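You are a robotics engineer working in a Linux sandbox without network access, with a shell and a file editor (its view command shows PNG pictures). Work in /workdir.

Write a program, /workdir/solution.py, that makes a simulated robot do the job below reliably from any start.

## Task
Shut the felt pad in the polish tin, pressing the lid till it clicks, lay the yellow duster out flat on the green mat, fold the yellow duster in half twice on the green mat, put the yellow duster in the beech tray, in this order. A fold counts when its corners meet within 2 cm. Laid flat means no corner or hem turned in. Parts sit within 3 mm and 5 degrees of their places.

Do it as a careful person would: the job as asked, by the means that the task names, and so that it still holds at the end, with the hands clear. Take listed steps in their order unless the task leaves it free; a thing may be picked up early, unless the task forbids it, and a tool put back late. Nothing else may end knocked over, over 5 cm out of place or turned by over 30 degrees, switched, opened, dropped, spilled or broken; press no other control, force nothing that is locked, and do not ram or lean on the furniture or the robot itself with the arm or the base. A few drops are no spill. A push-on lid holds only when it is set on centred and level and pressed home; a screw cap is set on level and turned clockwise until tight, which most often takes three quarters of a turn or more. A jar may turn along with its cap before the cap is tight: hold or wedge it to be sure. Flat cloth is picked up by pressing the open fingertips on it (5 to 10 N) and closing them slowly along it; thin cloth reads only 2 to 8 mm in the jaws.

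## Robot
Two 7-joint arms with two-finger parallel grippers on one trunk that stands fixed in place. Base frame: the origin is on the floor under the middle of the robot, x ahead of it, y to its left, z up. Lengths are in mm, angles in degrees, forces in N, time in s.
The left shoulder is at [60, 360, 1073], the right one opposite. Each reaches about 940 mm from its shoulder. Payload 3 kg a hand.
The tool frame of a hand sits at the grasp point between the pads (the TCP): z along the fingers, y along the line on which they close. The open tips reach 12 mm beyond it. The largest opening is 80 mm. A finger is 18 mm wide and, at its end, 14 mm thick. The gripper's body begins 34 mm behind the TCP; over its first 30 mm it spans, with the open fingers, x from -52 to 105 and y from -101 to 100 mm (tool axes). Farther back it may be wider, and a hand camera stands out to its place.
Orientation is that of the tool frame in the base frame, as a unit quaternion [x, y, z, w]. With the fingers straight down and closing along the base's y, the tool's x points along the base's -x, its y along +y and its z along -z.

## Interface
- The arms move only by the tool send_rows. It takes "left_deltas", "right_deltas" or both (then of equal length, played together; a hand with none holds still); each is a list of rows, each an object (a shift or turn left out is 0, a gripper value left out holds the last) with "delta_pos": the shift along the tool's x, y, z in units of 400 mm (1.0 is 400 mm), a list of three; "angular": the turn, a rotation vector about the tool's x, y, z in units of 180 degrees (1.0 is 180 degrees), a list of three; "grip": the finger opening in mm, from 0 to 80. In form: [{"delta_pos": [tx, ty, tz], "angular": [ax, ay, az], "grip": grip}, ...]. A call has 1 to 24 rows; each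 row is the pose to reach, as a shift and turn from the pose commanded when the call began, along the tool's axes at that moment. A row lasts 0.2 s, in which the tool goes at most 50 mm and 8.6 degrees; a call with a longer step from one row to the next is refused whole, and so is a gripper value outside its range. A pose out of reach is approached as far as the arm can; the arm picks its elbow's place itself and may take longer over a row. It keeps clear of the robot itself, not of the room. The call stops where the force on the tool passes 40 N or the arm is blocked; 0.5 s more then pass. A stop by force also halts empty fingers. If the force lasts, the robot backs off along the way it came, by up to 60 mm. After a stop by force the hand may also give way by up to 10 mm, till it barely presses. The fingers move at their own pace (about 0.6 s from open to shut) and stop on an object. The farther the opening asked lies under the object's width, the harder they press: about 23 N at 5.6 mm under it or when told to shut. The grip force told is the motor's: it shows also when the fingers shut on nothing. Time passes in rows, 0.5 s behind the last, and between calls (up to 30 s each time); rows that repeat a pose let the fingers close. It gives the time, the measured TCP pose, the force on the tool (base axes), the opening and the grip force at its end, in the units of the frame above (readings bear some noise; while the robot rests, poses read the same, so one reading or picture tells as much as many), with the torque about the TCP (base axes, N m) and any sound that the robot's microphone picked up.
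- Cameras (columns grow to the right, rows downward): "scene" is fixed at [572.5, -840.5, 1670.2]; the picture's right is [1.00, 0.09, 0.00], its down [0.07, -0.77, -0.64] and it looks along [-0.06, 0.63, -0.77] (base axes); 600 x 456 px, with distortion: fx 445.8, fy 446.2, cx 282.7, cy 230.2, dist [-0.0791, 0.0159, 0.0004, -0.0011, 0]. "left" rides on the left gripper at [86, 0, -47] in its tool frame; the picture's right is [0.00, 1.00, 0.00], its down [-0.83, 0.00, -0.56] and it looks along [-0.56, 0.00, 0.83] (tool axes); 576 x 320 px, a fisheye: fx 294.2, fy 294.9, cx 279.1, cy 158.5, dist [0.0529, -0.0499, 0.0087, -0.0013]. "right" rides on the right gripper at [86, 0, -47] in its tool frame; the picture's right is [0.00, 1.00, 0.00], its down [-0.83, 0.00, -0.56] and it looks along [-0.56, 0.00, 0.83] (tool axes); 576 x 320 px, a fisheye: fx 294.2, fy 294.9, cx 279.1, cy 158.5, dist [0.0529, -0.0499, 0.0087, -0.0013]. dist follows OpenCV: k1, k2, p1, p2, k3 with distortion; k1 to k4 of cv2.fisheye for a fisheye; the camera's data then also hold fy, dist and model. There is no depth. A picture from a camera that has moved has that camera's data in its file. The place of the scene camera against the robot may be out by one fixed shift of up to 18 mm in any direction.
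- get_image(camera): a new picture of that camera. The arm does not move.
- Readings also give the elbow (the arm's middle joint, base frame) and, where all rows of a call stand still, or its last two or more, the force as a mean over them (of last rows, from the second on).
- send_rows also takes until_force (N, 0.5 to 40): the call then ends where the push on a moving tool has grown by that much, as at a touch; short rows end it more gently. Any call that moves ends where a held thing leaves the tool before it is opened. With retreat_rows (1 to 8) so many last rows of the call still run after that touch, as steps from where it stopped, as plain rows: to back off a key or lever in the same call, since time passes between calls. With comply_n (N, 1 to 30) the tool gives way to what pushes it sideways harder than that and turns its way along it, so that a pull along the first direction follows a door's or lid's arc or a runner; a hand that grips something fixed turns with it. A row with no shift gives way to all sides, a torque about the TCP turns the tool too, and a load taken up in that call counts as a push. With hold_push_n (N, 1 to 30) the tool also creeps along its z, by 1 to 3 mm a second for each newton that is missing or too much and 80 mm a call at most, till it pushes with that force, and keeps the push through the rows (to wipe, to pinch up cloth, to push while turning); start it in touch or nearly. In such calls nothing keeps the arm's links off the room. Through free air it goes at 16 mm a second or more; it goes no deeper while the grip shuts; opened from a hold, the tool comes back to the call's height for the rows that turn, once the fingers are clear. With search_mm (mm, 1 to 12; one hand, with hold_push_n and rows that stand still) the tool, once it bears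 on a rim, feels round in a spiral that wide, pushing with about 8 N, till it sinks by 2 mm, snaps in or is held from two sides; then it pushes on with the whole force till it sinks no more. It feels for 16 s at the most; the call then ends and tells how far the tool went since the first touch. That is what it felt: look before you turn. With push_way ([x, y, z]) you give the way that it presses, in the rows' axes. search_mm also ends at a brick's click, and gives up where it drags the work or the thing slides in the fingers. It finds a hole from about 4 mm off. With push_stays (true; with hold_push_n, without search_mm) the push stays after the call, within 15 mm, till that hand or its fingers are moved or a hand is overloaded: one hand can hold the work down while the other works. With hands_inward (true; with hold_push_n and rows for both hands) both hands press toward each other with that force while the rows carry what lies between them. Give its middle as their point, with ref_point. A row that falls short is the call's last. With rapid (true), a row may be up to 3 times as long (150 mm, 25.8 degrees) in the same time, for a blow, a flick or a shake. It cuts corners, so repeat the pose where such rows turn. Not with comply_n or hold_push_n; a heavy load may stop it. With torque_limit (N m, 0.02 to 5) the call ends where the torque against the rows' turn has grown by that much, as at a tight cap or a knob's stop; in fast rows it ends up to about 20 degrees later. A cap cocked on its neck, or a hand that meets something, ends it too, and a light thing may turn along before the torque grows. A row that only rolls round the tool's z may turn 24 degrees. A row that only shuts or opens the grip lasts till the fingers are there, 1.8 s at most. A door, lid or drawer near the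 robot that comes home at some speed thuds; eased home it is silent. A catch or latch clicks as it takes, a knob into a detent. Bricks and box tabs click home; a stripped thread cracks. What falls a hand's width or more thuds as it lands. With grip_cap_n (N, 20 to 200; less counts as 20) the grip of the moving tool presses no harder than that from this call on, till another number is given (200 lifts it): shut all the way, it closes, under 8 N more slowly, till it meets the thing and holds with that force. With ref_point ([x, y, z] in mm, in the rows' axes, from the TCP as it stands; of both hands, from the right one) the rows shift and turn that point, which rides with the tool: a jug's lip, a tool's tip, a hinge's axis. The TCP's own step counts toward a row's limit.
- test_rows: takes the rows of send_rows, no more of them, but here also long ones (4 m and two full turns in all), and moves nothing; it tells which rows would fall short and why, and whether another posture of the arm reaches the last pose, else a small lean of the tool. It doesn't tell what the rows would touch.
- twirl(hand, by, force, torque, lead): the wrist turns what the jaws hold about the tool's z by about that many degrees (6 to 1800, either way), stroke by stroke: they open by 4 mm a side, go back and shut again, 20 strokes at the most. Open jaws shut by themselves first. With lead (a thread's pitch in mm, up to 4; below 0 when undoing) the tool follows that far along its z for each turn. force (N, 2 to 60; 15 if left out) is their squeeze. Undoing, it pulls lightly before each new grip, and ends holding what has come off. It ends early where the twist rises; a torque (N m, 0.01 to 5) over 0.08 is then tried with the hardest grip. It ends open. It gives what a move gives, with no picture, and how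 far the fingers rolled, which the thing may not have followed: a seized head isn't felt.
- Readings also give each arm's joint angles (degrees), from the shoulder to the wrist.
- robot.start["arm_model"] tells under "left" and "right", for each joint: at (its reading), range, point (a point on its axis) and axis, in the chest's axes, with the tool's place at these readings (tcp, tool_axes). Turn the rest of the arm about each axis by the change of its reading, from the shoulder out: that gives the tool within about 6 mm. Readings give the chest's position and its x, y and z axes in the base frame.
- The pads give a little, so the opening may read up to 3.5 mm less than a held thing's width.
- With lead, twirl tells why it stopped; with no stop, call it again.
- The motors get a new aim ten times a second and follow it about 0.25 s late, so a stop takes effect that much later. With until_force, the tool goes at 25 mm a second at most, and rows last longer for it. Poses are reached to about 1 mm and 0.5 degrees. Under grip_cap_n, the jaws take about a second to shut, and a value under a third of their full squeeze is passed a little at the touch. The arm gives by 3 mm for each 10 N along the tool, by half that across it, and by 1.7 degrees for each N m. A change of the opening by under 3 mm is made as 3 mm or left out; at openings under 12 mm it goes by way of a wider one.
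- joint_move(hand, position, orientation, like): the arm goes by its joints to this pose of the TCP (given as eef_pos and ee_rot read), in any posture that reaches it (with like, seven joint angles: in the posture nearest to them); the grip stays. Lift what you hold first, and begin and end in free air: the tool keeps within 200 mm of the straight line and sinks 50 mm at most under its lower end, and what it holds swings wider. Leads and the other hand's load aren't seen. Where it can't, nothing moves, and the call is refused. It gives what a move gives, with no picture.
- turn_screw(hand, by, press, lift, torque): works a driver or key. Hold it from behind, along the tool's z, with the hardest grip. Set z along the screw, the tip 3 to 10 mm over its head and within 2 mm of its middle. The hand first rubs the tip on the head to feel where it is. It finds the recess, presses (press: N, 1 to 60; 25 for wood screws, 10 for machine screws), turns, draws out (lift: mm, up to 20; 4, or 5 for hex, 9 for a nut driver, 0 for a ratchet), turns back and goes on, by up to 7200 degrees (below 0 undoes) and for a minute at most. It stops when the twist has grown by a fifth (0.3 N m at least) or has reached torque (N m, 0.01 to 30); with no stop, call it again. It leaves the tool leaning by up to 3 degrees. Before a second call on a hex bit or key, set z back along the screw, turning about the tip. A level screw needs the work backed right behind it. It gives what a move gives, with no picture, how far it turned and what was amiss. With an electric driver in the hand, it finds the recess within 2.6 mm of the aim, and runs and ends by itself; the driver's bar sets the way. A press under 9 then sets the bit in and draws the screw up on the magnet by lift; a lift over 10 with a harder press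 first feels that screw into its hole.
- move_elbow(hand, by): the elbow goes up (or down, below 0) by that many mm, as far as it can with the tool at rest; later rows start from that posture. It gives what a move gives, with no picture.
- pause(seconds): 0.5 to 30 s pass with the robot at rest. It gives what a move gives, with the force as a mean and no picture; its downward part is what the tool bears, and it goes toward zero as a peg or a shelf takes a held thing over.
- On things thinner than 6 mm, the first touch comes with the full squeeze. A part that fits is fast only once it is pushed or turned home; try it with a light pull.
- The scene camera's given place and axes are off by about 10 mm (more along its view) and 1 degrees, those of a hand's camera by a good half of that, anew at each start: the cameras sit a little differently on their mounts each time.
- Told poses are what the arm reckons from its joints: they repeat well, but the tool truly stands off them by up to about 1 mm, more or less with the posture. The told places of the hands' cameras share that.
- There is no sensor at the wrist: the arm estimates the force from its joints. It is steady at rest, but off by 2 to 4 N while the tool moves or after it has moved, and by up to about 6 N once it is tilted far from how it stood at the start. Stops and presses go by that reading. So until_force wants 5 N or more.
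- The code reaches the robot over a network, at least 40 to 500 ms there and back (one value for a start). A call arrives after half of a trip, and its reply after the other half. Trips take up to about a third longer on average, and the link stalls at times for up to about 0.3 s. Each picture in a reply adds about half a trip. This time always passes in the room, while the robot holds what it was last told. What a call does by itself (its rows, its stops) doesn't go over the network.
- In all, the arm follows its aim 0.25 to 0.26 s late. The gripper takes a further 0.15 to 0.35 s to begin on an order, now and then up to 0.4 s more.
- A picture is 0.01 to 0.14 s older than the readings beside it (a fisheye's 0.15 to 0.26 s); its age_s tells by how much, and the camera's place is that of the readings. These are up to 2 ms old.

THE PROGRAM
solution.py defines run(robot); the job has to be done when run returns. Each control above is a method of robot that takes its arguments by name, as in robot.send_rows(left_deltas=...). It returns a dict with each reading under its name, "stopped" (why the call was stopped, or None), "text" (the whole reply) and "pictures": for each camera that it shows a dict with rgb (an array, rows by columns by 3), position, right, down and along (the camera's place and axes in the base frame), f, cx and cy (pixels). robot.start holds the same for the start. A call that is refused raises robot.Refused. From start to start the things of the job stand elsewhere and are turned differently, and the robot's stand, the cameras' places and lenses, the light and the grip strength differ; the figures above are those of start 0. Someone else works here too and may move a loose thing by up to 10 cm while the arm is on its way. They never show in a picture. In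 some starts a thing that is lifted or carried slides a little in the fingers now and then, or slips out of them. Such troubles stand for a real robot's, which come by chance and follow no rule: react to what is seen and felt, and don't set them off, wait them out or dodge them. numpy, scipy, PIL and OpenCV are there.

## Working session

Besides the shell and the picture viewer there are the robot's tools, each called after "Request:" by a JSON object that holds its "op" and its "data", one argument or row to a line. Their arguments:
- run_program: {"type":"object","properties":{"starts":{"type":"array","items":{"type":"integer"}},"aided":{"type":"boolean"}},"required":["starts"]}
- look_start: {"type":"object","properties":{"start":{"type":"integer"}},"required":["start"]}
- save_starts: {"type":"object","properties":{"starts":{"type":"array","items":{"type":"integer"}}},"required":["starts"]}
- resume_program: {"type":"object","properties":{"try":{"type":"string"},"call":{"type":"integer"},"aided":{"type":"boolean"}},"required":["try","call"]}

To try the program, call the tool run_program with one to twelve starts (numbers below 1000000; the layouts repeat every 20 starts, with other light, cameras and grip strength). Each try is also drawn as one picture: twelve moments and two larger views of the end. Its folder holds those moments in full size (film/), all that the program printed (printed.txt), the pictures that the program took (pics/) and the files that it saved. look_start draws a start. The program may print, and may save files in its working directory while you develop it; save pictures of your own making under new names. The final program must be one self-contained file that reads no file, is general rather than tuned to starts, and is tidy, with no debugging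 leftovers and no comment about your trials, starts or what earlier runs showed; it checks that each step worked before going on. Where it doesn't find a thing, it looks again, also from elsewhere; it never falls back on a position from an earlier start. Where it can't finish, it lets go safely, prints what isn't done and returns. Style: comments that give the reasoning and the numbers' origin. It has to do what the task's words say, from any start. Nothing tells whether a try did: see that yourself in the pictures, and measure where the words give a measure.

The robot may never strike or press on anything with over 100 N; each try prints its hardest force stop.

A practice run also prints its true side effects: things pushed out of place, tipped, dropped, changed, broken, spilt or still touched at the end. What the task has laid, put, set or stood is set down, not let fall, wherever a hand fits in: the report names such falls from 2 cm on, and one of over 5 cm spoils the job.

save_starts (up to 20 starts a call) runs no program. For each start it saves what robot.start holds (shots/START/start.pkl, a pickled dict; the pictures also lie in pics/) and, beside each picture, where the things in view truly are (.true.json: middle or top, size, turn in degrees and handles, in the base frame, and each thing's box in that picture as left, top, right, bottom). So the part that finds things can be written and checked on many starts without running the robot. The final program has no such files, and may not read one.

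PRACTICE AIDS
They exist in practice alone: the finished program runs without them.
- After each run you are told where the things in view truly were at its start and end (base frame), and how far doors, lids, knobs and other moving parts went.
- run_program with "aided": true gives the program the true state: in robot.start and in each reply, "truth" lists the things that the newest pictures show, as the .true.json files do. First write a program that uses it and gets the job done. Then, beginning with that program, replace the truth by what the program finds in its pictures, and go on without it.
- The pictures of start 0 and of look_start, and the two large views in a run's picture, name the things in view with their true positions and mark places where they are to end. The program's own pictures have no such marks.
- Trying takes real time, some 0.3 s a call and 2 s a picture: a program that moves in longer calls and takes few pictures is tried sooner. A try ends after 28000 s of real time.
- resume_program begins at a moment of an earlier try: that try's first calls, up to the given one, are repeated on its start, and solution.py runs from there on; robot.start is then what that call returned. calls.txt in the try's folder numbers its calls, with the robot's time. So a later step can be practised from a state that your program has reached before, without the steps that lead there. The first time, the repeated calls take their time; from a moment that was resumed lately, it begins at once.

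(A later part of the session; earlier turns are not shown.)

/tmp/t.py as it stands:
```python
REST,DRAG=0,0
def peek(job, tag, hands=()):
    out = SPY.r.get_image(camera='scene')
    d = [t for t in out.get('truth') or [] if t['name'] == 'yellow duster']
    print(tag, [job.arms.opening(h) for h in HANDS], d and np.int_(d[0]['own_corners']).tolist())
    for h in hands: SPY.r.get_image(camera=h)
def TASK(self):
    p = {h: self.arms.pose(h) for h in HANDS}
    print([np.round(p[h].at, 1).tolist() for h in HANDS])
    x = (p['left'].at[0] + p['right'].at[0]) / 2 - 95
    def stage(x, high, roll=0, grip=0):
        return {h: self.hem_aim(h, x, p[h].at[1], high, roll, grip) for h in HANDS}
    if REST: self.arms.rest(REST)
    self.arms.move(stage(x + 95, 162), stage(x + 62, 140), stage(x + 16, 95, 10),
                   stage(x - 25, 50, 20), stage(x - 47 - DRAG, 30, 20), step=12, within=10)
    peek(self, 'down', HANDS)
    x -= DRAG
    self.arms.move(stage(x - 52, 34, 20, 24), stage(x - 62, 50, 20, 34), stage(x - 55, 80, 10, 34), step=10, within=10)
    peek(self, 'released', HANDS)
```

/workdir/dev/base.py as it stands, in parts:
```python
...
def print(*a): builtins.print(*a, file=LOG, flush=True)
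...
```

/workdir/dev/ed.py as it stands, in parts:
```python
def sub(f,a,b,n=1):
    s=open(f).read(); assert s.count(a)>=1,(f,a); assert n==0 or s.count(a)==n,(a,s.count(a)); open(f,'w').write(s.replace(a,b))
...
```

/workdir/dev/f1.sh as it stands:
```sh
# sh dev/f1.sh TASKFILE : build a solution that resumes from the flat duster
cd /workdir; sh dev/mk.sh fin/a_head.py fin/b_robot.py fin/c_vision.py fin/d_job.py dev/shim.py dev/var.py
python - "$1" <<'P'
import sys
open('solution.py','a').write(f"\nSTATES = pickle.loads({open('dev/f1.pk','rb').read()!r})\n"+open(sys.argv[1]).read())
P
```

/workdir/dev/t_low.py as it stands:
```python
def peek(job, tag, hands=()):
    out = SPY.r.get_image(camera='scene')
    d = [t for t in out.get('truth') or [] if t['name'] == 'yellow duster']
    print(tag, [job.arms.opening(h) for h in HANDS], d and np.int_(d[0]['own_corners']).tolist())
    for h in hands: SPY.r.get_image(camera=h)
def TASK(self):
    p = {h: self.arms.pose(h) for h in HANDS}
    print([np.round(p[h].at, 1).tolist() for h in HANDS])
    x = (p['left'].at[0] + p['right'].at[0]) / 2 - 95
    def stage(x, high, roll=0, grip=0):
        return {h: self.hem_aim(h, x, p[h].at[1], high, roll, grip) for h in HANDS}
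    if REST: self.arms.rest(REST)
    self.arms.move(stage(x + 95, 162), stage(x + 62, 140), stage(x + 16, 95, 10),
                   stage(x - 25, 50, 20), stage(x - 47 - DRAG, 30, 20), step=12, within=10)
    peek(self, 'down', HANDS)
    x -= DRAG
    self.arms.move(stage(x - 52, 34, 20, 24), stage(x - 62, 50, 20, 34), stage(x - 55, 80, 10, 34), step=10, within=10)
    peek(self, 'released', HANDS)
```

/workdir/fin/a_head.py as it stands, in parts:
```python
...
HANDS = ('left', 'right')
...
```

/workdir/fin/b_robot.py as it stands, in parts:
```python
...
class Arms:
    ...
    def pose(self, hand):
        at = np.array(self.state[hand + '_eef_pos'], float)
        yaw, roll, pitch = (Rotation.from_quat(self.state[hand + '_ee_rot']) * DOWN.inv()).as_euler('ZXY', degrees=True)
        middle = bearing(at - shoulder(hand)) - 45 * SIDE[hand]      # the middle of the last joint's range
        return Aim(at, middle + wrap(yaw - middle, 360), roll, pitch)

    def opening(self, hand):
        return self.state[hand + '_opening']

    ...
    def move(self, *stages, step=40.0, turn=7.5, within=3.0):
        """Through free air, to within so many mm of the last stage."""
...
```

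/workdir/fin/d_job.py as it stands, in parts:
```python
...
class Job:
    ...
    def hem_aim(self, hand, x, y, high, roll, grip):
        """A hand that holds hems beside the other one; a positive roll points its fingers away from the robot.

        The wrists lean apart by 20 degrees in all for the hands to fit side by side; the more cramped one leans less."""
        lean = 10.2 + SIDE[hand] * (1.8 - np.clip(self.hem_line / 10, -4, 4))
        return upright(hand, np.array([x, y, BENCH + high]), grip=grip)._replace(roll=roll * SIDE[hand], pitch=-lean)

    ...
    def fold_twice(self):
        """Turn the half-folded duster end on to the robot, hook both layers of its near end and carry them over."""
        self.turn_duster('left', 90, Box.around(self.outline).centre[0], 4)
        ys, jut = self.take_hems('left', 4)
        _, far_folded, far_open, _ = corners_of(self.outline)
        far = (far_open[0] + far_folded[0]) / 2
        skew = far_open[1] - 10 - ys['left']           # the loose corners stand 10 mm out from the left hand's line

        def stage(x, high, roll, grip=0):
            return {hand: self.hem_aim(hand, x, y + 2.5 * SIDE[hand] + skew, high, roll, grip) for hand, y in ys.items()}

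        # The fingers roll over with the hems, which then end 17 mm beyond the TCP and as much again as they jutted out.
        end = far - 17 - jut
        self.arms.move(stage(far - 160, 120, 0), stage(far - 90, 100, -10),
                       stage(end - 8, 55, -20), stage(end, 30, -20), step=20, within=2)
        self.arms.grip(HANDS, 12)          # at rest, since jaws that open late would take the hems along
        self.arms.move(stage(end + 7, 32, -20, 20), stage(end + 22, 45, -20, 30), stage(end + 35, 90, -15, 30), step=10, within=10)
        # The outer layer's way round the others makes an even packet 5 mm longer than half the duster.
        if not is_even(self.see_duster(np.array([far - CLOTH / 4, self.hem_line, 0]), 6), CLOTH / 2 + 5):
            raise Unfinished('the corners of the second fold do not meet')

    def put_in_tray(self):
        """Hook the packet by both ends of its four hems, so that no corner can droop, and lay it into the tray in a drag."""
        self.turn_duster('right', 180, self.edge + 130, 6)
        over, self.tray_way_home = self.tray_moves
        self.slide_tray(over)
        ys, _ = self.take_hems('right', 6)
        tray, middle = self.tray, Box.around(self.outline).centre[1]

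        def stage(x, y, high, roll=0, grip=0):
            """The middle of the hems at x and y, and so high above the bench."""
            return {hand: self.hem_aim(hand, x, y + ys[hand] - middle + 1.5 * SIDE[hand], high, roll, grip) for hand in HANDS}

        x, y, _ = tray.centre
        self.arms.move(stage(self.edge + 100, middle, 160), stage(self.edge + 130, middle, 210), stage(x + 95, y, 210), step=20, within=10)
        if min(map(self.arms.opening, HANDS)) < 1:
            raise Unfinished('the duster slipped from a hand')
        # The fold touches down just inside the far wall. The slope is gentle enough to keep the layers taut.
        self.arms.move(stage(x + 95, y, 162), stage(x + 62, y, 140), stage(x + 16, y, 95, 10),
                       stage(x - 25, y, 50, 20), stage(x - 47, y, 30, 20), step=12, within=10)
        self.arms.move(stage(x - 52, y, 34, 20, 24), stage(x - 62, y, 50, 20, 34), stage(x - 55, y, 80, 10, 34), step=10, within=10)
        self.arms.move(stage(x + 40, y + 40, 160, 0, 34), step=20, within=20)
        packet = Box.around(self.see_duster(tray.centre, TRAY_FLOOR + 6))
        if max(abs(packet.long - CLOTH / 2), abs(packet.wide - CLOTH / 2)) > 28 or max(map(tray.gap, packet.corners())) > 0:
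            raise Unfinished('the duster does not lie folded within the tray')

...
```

Request:
{"op": "resume_program", "data": {
  "try": "129_start9438",
  "call": 306,
  "aided": true
}}

```text
start 9438: the program ran to its end; ended at 522 s after 9 calls; force stops 0; side effects: none; picture: runs/138_start9438/film.png
truly, at the start (base frame, mm): polish tin middle [766.0, -279.0, 760.0], turned -110.0 degrees; felt pad middle [866.0, -290.0, 749.0], turned 103.0 degrees; red tin lid middle [770.0, -467.0, 748.0], turned -6.0 degrees; yellow duster middle [572.0, 242.0, 764.0], its own corners [[452.0, 181.0, 761.0], [408.0, 244.0, 743.0], [694.0, 308.0, 773.0], [744.0, 237.0, 761.0]], 37% lying open; green mat top [588.0, -50.0, 740.0], turned -90.0 degrees; beech tray top [537.0, -312.0, 746.0], turned -89.0 degrees; beech tray middle [537.0, -312.0, 753.0], turned -89.0 degrees; polished walnut board middle [618.0, 251.0, 750.0], turned -80.0 degrees; raised ash panel middle [613.0, 435.0, 808.0], turned -90.0 degrees; oak end rail middle [468.0, 410.0, 750.0], turned -91.0 degrees; raised ash panel middle [683.0, 435.0, 808.0], turned -90.0 degrees
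truly, at the end (base frame, mm): polish tin middle [766.0, -279.0, 760.0], turned -109.0 degrees; red tin lid middle [766.0, -279.0, 778.0], turned 0.0 degrees; yellow duster middle [535.0, -213.0, 751.0], its own corners [[465.0, -292.0, 750.0], [458.0, -290.0, 750.0], [463.0, -285.0, 748.0], [464.0, -279.0, 747.0]], 27% lying open; green mat top [588.0, -50.0, 740.0], turned -90.0 degrees; beech tray top [533.0, -210.0, 746.0], turned -90.0 degrees; beech tray middle [533.0, -210.0, 753.0], turned -90.0 degrees; polished walnut board middle [618.0, 251.0, 750.0], turned -80.0 degrees
[[627.0, -162.8, 948.6], [625.8, -268.6, 950.8]]
down [5.0, 4.2] [[486, -290, 778], [483, -289, 783], [485, -285, 775], [486, -278, 770]]
released [34.2, 34.2] [[465, -292, 750], [458, -290, 750], [463, -285, 748], [464, -279, 747]]
```

```bash
cd /workdir && (echo "REST,DRAG=0,0"; cat dev/t_low.py) > /tmp/t.py; sh dev/f1.sh /tmp/t.py
```

```text
(no output)
```

Request:
{"op": "resume_program", "data": {
  "try": "129_start9438",
  "call": 306,
  "aided": true
}}

```text
start 9438: the program ran to its end; ended at 519 s after 8 calls; force stops 0; side effects: none; picture: runs/139_start9438/film.png
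truly, at the start (base frame, mm): polish tin middle [766.0, -279.0, 760.0], turned -110.0 degrees; felt pad middle [866.0, -290.0, 749.0], turned 103.0 degrees; red tin lid middle [770.0, -467.0, 748.0], turned -6.0 degrees; yellow duster middle [572.0, 242.0, 764.0], its own corners [[452.0, 181.0, 761.0], [408.0, 244.0, 743.0], [694.0, 308.0, 773.0], [744.0, 237.0, 761.0]], 37% lying open; green mat top [588.0, -50.0, 740.0], turned -90.0 degrees; beech tray top [537.0, -312.0, 746.0], turned -89.0 degrees; beech tray middle [537.0, -312.0, 753.0], turned -89.0 degrees; polished walnut board middle [618.0, 251.0, 750.0], turned -80.0 degrees; raised ash panel middle [613.0, 435.0, 808.0], turned -90.0 degrees; oak end rail middle [468.0, 410.0, 750.0], turned -91.0 degrees; raised ash panel middle [683.0, 435.0, 808.0], turned -90.0 degrees
truly, at the end (base frame, mm): polish tin middle [766.0, -279.0, 760.0], turned -109.0 degrees; red tin lid middle [766.0, -279.0, 778.0], turned 0.0 degrees; yellow duster middle [535.0, -213.0, 751.0], its own corners [[466.0, -293.0, 751.0], [459.0, -291.0, 751.0], [462.0, -286.0, 749.0], [464.0, -280.0, 747.0]], 27% lying open; green mat top [588.0, -50.0, 740.0], turned -90.0 degrees; beech tray top [533.0, -210.0, 746.0], turned -90.0 degrees; beech tray middle [533.0, -210.0, 753.0], turned -90.0 degrees; polished walnut board middle [618.0, 251.0, 750.0], turned -80.0 degrees
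[[627.0, -162.8, 948.6], [625.8, -268.6, 950.8]]
down [5.0, 4.3] [[486, -290, 778], [483, -289, 784], [485, -285, 776], [486, -278, 770]]
released [34.2, 34.3] [[466, -293, 751], [459, -291, 751], [462, -286, 749], [464, -280, 747]]
```

```bash
cd /workdir && cp final_v127.py solution.py; python - <<'E'
import glob
from PIL import Image
rows=[]
for r in (130,138,139):
    fs=sorted(glob.glob(f'runs/{r}_start9438/pics/*.png'))[-6:]
    rows.append([f for f in fs if 'scene' not in f])
im=Image.new('RGB',(4*380,3*320))
for j,fs in enumerate(rows):
    for i,f in enumerate(fs): im.paste(Image.open(f).crop((90,0,470,320)),(i*380,j*320))
im.resize((1140,720)).save('viz/a.png')
E
```

```text
(no output)
```

View /workdir/viz/a.png

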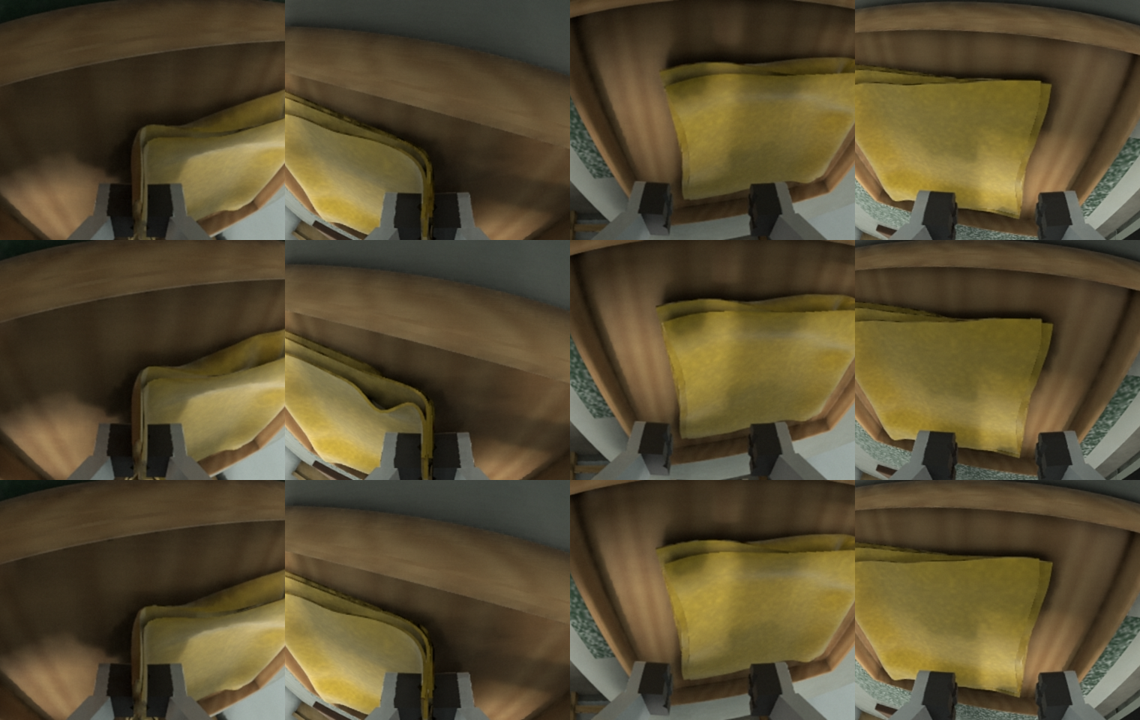

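```bash
cd /workdir && cat > dev/t_rel.py <<'E'
def peek(job, tag, hands=()):
    out = SPY.r.get_image(camera='scene')
    d = [t for t in out.get('truth') or [] if t['name'] == 'yellow duster']
    print(tag, [job.arms.opening(h) for h in HANDS], d and np.int_(d[0]['own_corners']).tolist())
    for h in hands: SPY.r.get_image(camera=h)
def TASK(self):
    p = {h: self.arms.pose(h) for h in HANDS}
    def stage(dx, high, roll, grip):
        return {h: self.hem_aim(h, p[h].at[0] + dx - DRAG, p[h].at[1], high, roll, grip) for h in HANDS}
    peek(self, 'down', HANDS)
    self.arms.move(stage(0, 30, 20, 0), step=4, within=10)
    peek(self, 'dragged', HANDS)
    self.arms.move(stage(-5, 34, 20, 24), stage(-15, 50, 20, 34), stage(-8, 80, 10, 34), step=10, within=10)
    peek(self, 'released', HANDS)
E
(echo "DRAG=8"; cat dev/t_rel.py) > /tmp/t.py; sh dev/f1.sh /tmp/t.py
```

```text
(no output)
```

Request:
{"op": "resume_program", "data": {
  "try": "129_start9438",
  "call": 307,
  "aided": true
}}

```text
start 9438: the program ran to its end; ended at 521 s after 11 calls; force stops 0; side effects: none; picture: runs/140_start9438/film.png
truly, at the start (base frame, mm): polish tin middle [766.0, -279.0, 760.0], turned -110.0 degrees; felt pad middle [866.0, -290.0, 749.0], turned 103.0 degrees; red tin lid middle [770.0, -467.0, 748.0], turned -6.0 degrees; yellow duster middle [572.0, 242.0, 764.0], its own corners [[452.0, 181.0, 761.0], [408.0, 244.0, 743.0], [694.0, 308.0, 773.0], [744.0, 237.0, 761.0]], 37% lying open; green mat top [588.0, -50.0, 740.0], turned -90.0 degrees; beech tray top [537.0, -312.0, 746.0], turned -89.0 degrees; beech tray middle [537.0, -312.0, 753.0], turned -89.0 degrees; polished walnut board middle [618.0, 251.0, 750.0],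 turned -80.0 degrees; raised ash panel middle [613.0, 435.0, 808.0], turned -90.0 degrees; oak end rail middle [468.0, 410.0, 750.0], turned -91.0 degrees; raised ash panel middle [683.0, 435.0, 808.0], turned -90.0 degrees
truly, at the end (base frame, mm): polish tin middle [766.0, -279.0, 760.0], turned -109.0 degrees; red tin lid middle [766.0, -279.0, 778.0], turned 0.0 degrees; yellow duster middle [523.0, -215.0, 752.0], its own corners [[454.0, -286.0, 750.0], [449.0, -284.0, 747.0], [456.0, -283.0, 747.0], [439.0, -271.0, 747.0]], 26% lying open; green mat top [588.0, -50.0, 740.0], turned -90.0 degrees; beech tray top [533.0, -210.0, 746.0], turned -90.0 degrees; beech tray middle [533.0, -210.0, 753.0], turned -90.0 degrees; polished walnut board middle [618.0, 251.0, 750.0], turned -80.0 degrees
down [5.0, 4.2] [[486, -291, 777], [483, -290, 782], [485, -286, 774], [486, -279, 769]]
dragged [5.3, 4.3] [[479, -290, 776], [476, -290, 782], [477, -286, 773], [479, -278, 768]]
released [34.2, 34.3] [[454, -286, 750], [449, -284, 747], [456, -283, 747], [439, -271, 747]]
```

```bash
cd /workdir && cp final_v127.py solution.py; python - <<'E'
import glob
from PIL import Image
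fs=[f for f in sorted(glob.glob('runs/140_start9438/pics/*.png')) if 'scene' not in f][-6:]
im=Image.new('RGB',(3*380,2*320))
for i,f in enumerate(fs): im.paste(Image.open(f).crop((90,0,470,320)),(i//2*380,i%2*320))
im.save('viz/a.png')
E
```

```text
(no output)
```

View /workdir/viz/a.png

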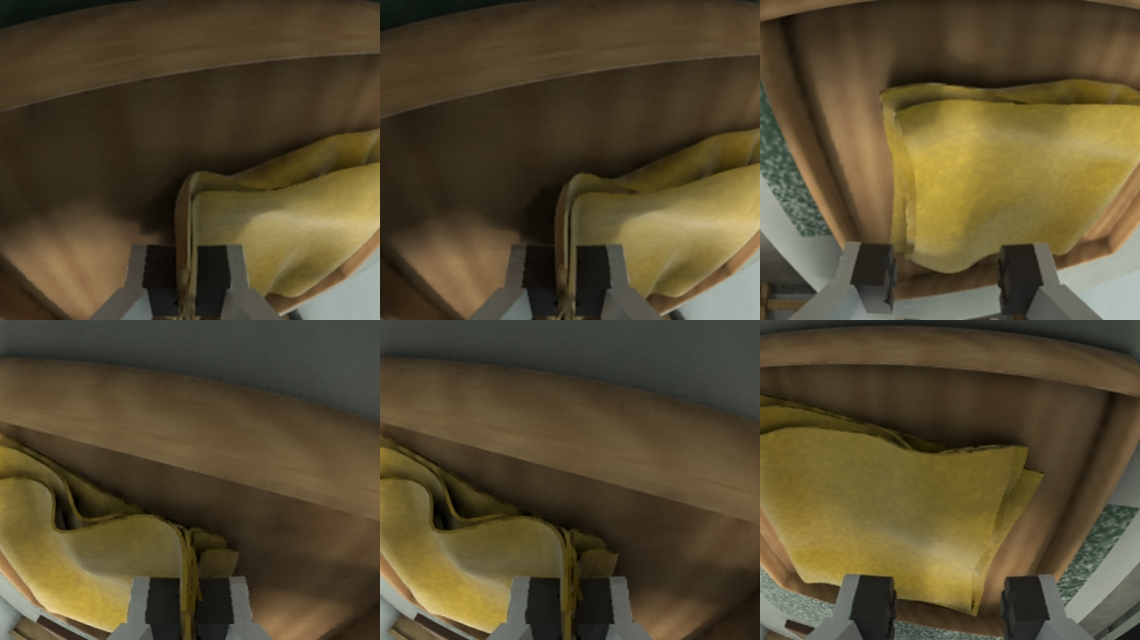

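```bash
cd /workdir && python - <<'E'
s=open('dev/t_low.py').read()
a=s.index("    if REST"); b=s.index("    peek(self, 'down'")
s=s[:a]+"    self.arms.move(*(stage(x + a, b, c) for a, b, c in PATH), step=12, within=10)\n"+s[b:]
s=s.replace("x -= DRAG","x += PATH[-1][0] + 47")
open('dev/t_low2.py','w').write(s)
E
(echo "PATH=[(85,175,0),(85,162,0),(62,140,0),(16,95,10),(-25,50,20),(-47,30,20)]"; cat dev/t_low2.py) > /tmp/t.py; sh dev/f1.sh /tmp/t.py
```

```text
(no output)
```

Request:
{"op": "resume_program", "data": {
  "try": "129_start9438",
  "call": 306,
  "aided": true
}}

```text
start 9438: the program ran to its end; ended at 519 s after 8 calls; force stops 0; side effects: none; picture: runs/141_start9438/film.png
truly, at the start (base frame, mm): polish tin middle [766.0, -279.0, 760.0], turned -110.0 degrees; felt pad middle [866.0, -290.0, 749.0], turned 103.0 degrees; red tin lid middle [770.0, -467.0, 748.0], turned -6.0 degrees; yellow duster middle [572.0, 242.0, 764.0], its own corners [[452.0, 181.0, 761.0], [408.0, 244.0, 743.0], [694.0, 308.0, 773.0], [744.0, 237.0, 761.0]], 37% lying open; green mat top [588.0, -50.0, 740.0], turned -90.0 degrees; beech tray top [537.0, -312.0, 746.0], turned -89.0 degrees; beech tray middle [537.0, -312.0, 753.0], turned -89.0 degrees; polished walnut board middle [618.0, 251.0, 750.0], turned -80.0 degrees; raised ash panel middle [613.0, 435.0, 808.0], turned -90.0 degrees; oak end rail middle [468.0, 410.0, 750.0], turned -91.0 degrees; raised ash panel middle [683.0, 435.0, 808.0], turned -90.0 degrees
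truly, at the end (base frame, mm): polish tin middle [766.0, -279.0, 760.0], turned -109.0 degrees; red tin lid middle [766.0, -279.0, 778.0], turned 0.0 degrees; yellow duster middle [534.0, -214.0, 751.0], its own corners [[465.0, -292.0, 751.0], [458.0, -290.0, 750.0], [463.0, -286.0, 748.0], [463.0, -280.0, 747.0]], 26% lying open; green mat top [588.0, -50.0, 740.0], turned -90.0 degrees; beech tray top [533.0, -210.0, 746.0], turned -90.0 degrees; beech tray middle [533.0, -210.0, 753.0], turned -90.0 degrees; polished walnut board middle [618.0, 251.0, 750.0], turned -80.0 degrees
[[627.0, -162.8, 948.6], [625.8, -268.6, 950.8]]
down [5.0, 4.2] [[486, -290, 777], [483, -289, 783], [485, -285, 775], [486, -278, 769]]
released [34.0, 34.2] [[465, -292, 751], [458, -290, 750], [463, -286, 748], [463, -280, 747]]
```

```bash
cd /workdir && (echo "PATH=[(99,165,0),(58,142,0),(9,97,10),(-31,52,20),(-53,30,20)]"; cat dev/t_low2.py) > /tmp/t.py; sh dev/f1.sh /tmp/t.py
```

```text
(no output)
```

Request:
{"op": "resume_program", "data": {
  "try": "129_start9438",
  "call": 306,
  "aided": true
}}

```text
start 9438: the program ran to its end; ended at 519 s after 8 calls; force stops 0; side effects: none; picture: runs/142_start9438/film.png
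truly, at the start (base frame, mm): polish tin middle [766.0, -279.0, 760.0], turned -110.0 degrees; felt pad middle [866.0, -290.0, 749.0], turned 103.0 degrees; red tin lid middle [770.0, -467.0, 748.0], turned -6.0 degrees; yellow duster middle [572.0, 242.0, 764.0], its own corners [[452.0, 181.0, 761.0], [408.0, 244.0, 743.0], [694.0, 308.0, 773.0], [744.0, 237.0, 761.0]], 37% lying open; green mat top [588.0, -50.0, 740.0], turned -90.0 degrees; beech tray top [537.0, -312.0, 746.0], turned -89.0 degrees; beech tray middle [537.0, -312.0, 753.0], turned -89.0 degrees; polished walnut board middle [618.0, 251.0, 750.0], turned -80.0 degrees; raised ash panel middle [613.0, 435.0, 808.0], turned -90.0 degrees; oak end rail middle [468.0, 410.0, 750.0], turned -91.0 degrees; raised ash panel middle [683.0, 435.0, 808.0], turned -90.0 degrees
truly, at the end (base frame, mm): polish tin middle [766.0, -279.0, 760.0], turned -109.0 degrees; red tin lid middle [766.0, -279.0, 778.0], turned 0.0 degrees; yellow duster middle [529.0, -213.0, 751.0], its own corners [[460.0, -292.0, 751.0], [453.0, -291.0, 751.0], [458.0, -286.0, 748.0], [460.0, -280.0, 747.0]], 27% lying open; green mat top [588.0, -50.0, 740.0], turned -90.0 degrees; beech tray top [533.0, -210.0, 746.0], turned -90.0 degrees; beech tray middle [533.0, -210.0, 753.0], turned -90.0 degrees; polished walnut board middle [618.0, 251.0, 750.0], turned -80.0 degrees
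[[627.0, -162.8, 948.6], [625.8, -268.6, 950.8]]
down [5.0, 4.3] [[480, -290, 778], [477, -289, 784], [478, -285, 776], [480, -278, 770]]
released [34.2, 34.3] [[460, -292, 751], [453, -291, 751], [458, -286, 748], [460, -280, 747]]
```

```bash
cd /workdir && cp final_v127.py solution.py; cat > dev/lowv.py <<'E'
import glob,sys
from PIL import Image
rows=[[f for f in sorted(glob.glob(f'runs/{r}_start*/pics/*.png'))[-6:] if 'scene' not in f] for r in sys.argv[1:]]
im=Image.new('RGB',(4*380,len(rows)*320))
for j,fs in enumerate(rows):
    for i,f in enumerate(fs): im.paste(Image.open(f).crop((90,0,470,320)),(i*380,j*320))
im.resize((1140,240*len(rows))).save('viz/a.png')
E
python dev/lowv.py 141 142
```

```text
(no output)
```

View /workdir/viz/a.png

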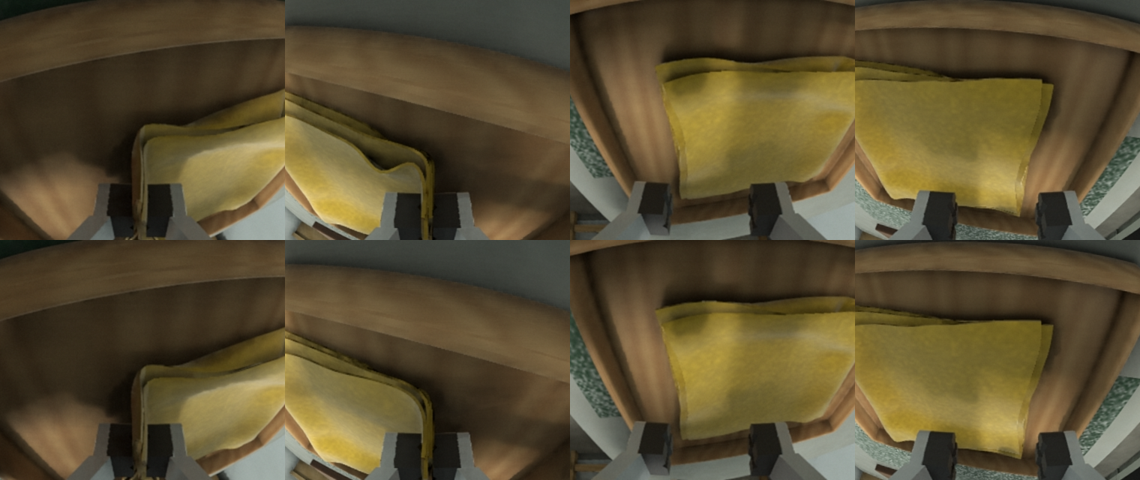

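```bash
cd /workdir && python - <<'E'
exec(open('/workdir/dev/ed.py').read())
sub(J,"skew = far_open[1] - 10 - ys['left']           # the loose corners stand 10 mm out from the left hand's line",
      "skew = far_open[1] - 13 - ys['left']           # the loose corners stand 13 mm out from the left hand's line")
sub(J,"stage(self.edge + 130, middle, 210), stage(x + 95, y, 210), step=20, within=10)","stage(self.edge + 130, middle, 210), stage(x + 98, y, 210), step=20, within=10)")
sub(J,"""        # The fold touches down just inside the far wall. The slope is gentle enough to keep the layers taut.
        self.arms.move(stage(x + 95, y, 162), stage(x + 62, y, 140), stage(x + 16, y, 95, 10),
                       stage(x - 25, y, 50, 20), stage(x - 47, y, 30, 20), step=12, within=10)
        self.arms.move(stage(x - 52, y, 34, 20, 24), stage(x - 62, y, 50, 20, 34), stage(x - 55, y, 80, 10, 34), step=10, within=10)
""","""        # The fold touches down just inside the far wall. The hands go back farther than they sink, which keeps the layers taut.
        self.arms.move(stage(x + 98, y, 165), stage(x + 58, y, 142), stage(x + 9, y, 97, 10),
                       stage(x - 31, y, 52, 20), stage(x - 52, y, 30, 20), step=12, within=10)
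        self.arms.move(stage(x - 57, y, 34, 20, 24), stage(x - 67, y, 50, 20, 34), stage(x - 60, y, 80, 10, 34), step=10, within=10)
""")
E
sh dev/mk.sh fin/a_head.py fin/b_robot.py fin/c_vision.py fin/d_job.py; diff solution.py final_v127.py; cp solution.py final_v143.py; python -m py_compile solution.py
```

```text
1329c1329
<         skew = far_open[1] - 13 - ys['left']           # the loose corners stand 13 mm out from the left hand's line
---
>         skew = far_open[1] - 10 - ys['left']           # the loose corners stand 10 mm out from the left hand's line
1357c1357
<         self.arms.move(stage(self.edge + 100, middle, 160), stage(self.edge + 130, middle, 210), stage(x + 98, y, 210), step=20, within=10)
---
>         self.arms.move(stage(self.edge + 100, middle, 160), stage(self.edge + 130, middle, 210), stage(x + 95, y, 210), step=20, within=10)
1360,1363c1360,1363
<         # The fold touches down just inside the far wall. The hands go back farther than they sink, which keeps the layers taut.
<         self.arms.move(stage(x + 98, y, 165), stage(x + 58, y, 142), stage(x + 9, y, 97, 10),
<                        stage(x - 31, y, 52, 20), stage(x - 52, y, 30, 20), step=12, within=10)
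<         self.arms.move(stage(x - 57, y, 34, 20, 24), stage(x - 67, y, 50, 20, 34), stage(x - 60, y, 80, 10, 34), step=10, within=10)
---
>         # The fold touches down just inside the far wall. The slope is gentle enough to keep the layers taut.
>         self.arms.move(stage(x + 95, y, 162), stage(x + 62, y, 140), stage(x + 16, y, 95, 10),
>                        stage(x - 25, y, 50, 20), stage(x - 47, y, 30, 20), step=12, within=10)
>         self.arms.move(stage(x - 52, y, 34, 20, 24), stage(x - 62, y, 50, 20, 34), stage(x - 55, y, 80, 10, 34), step=10, within=10)
```

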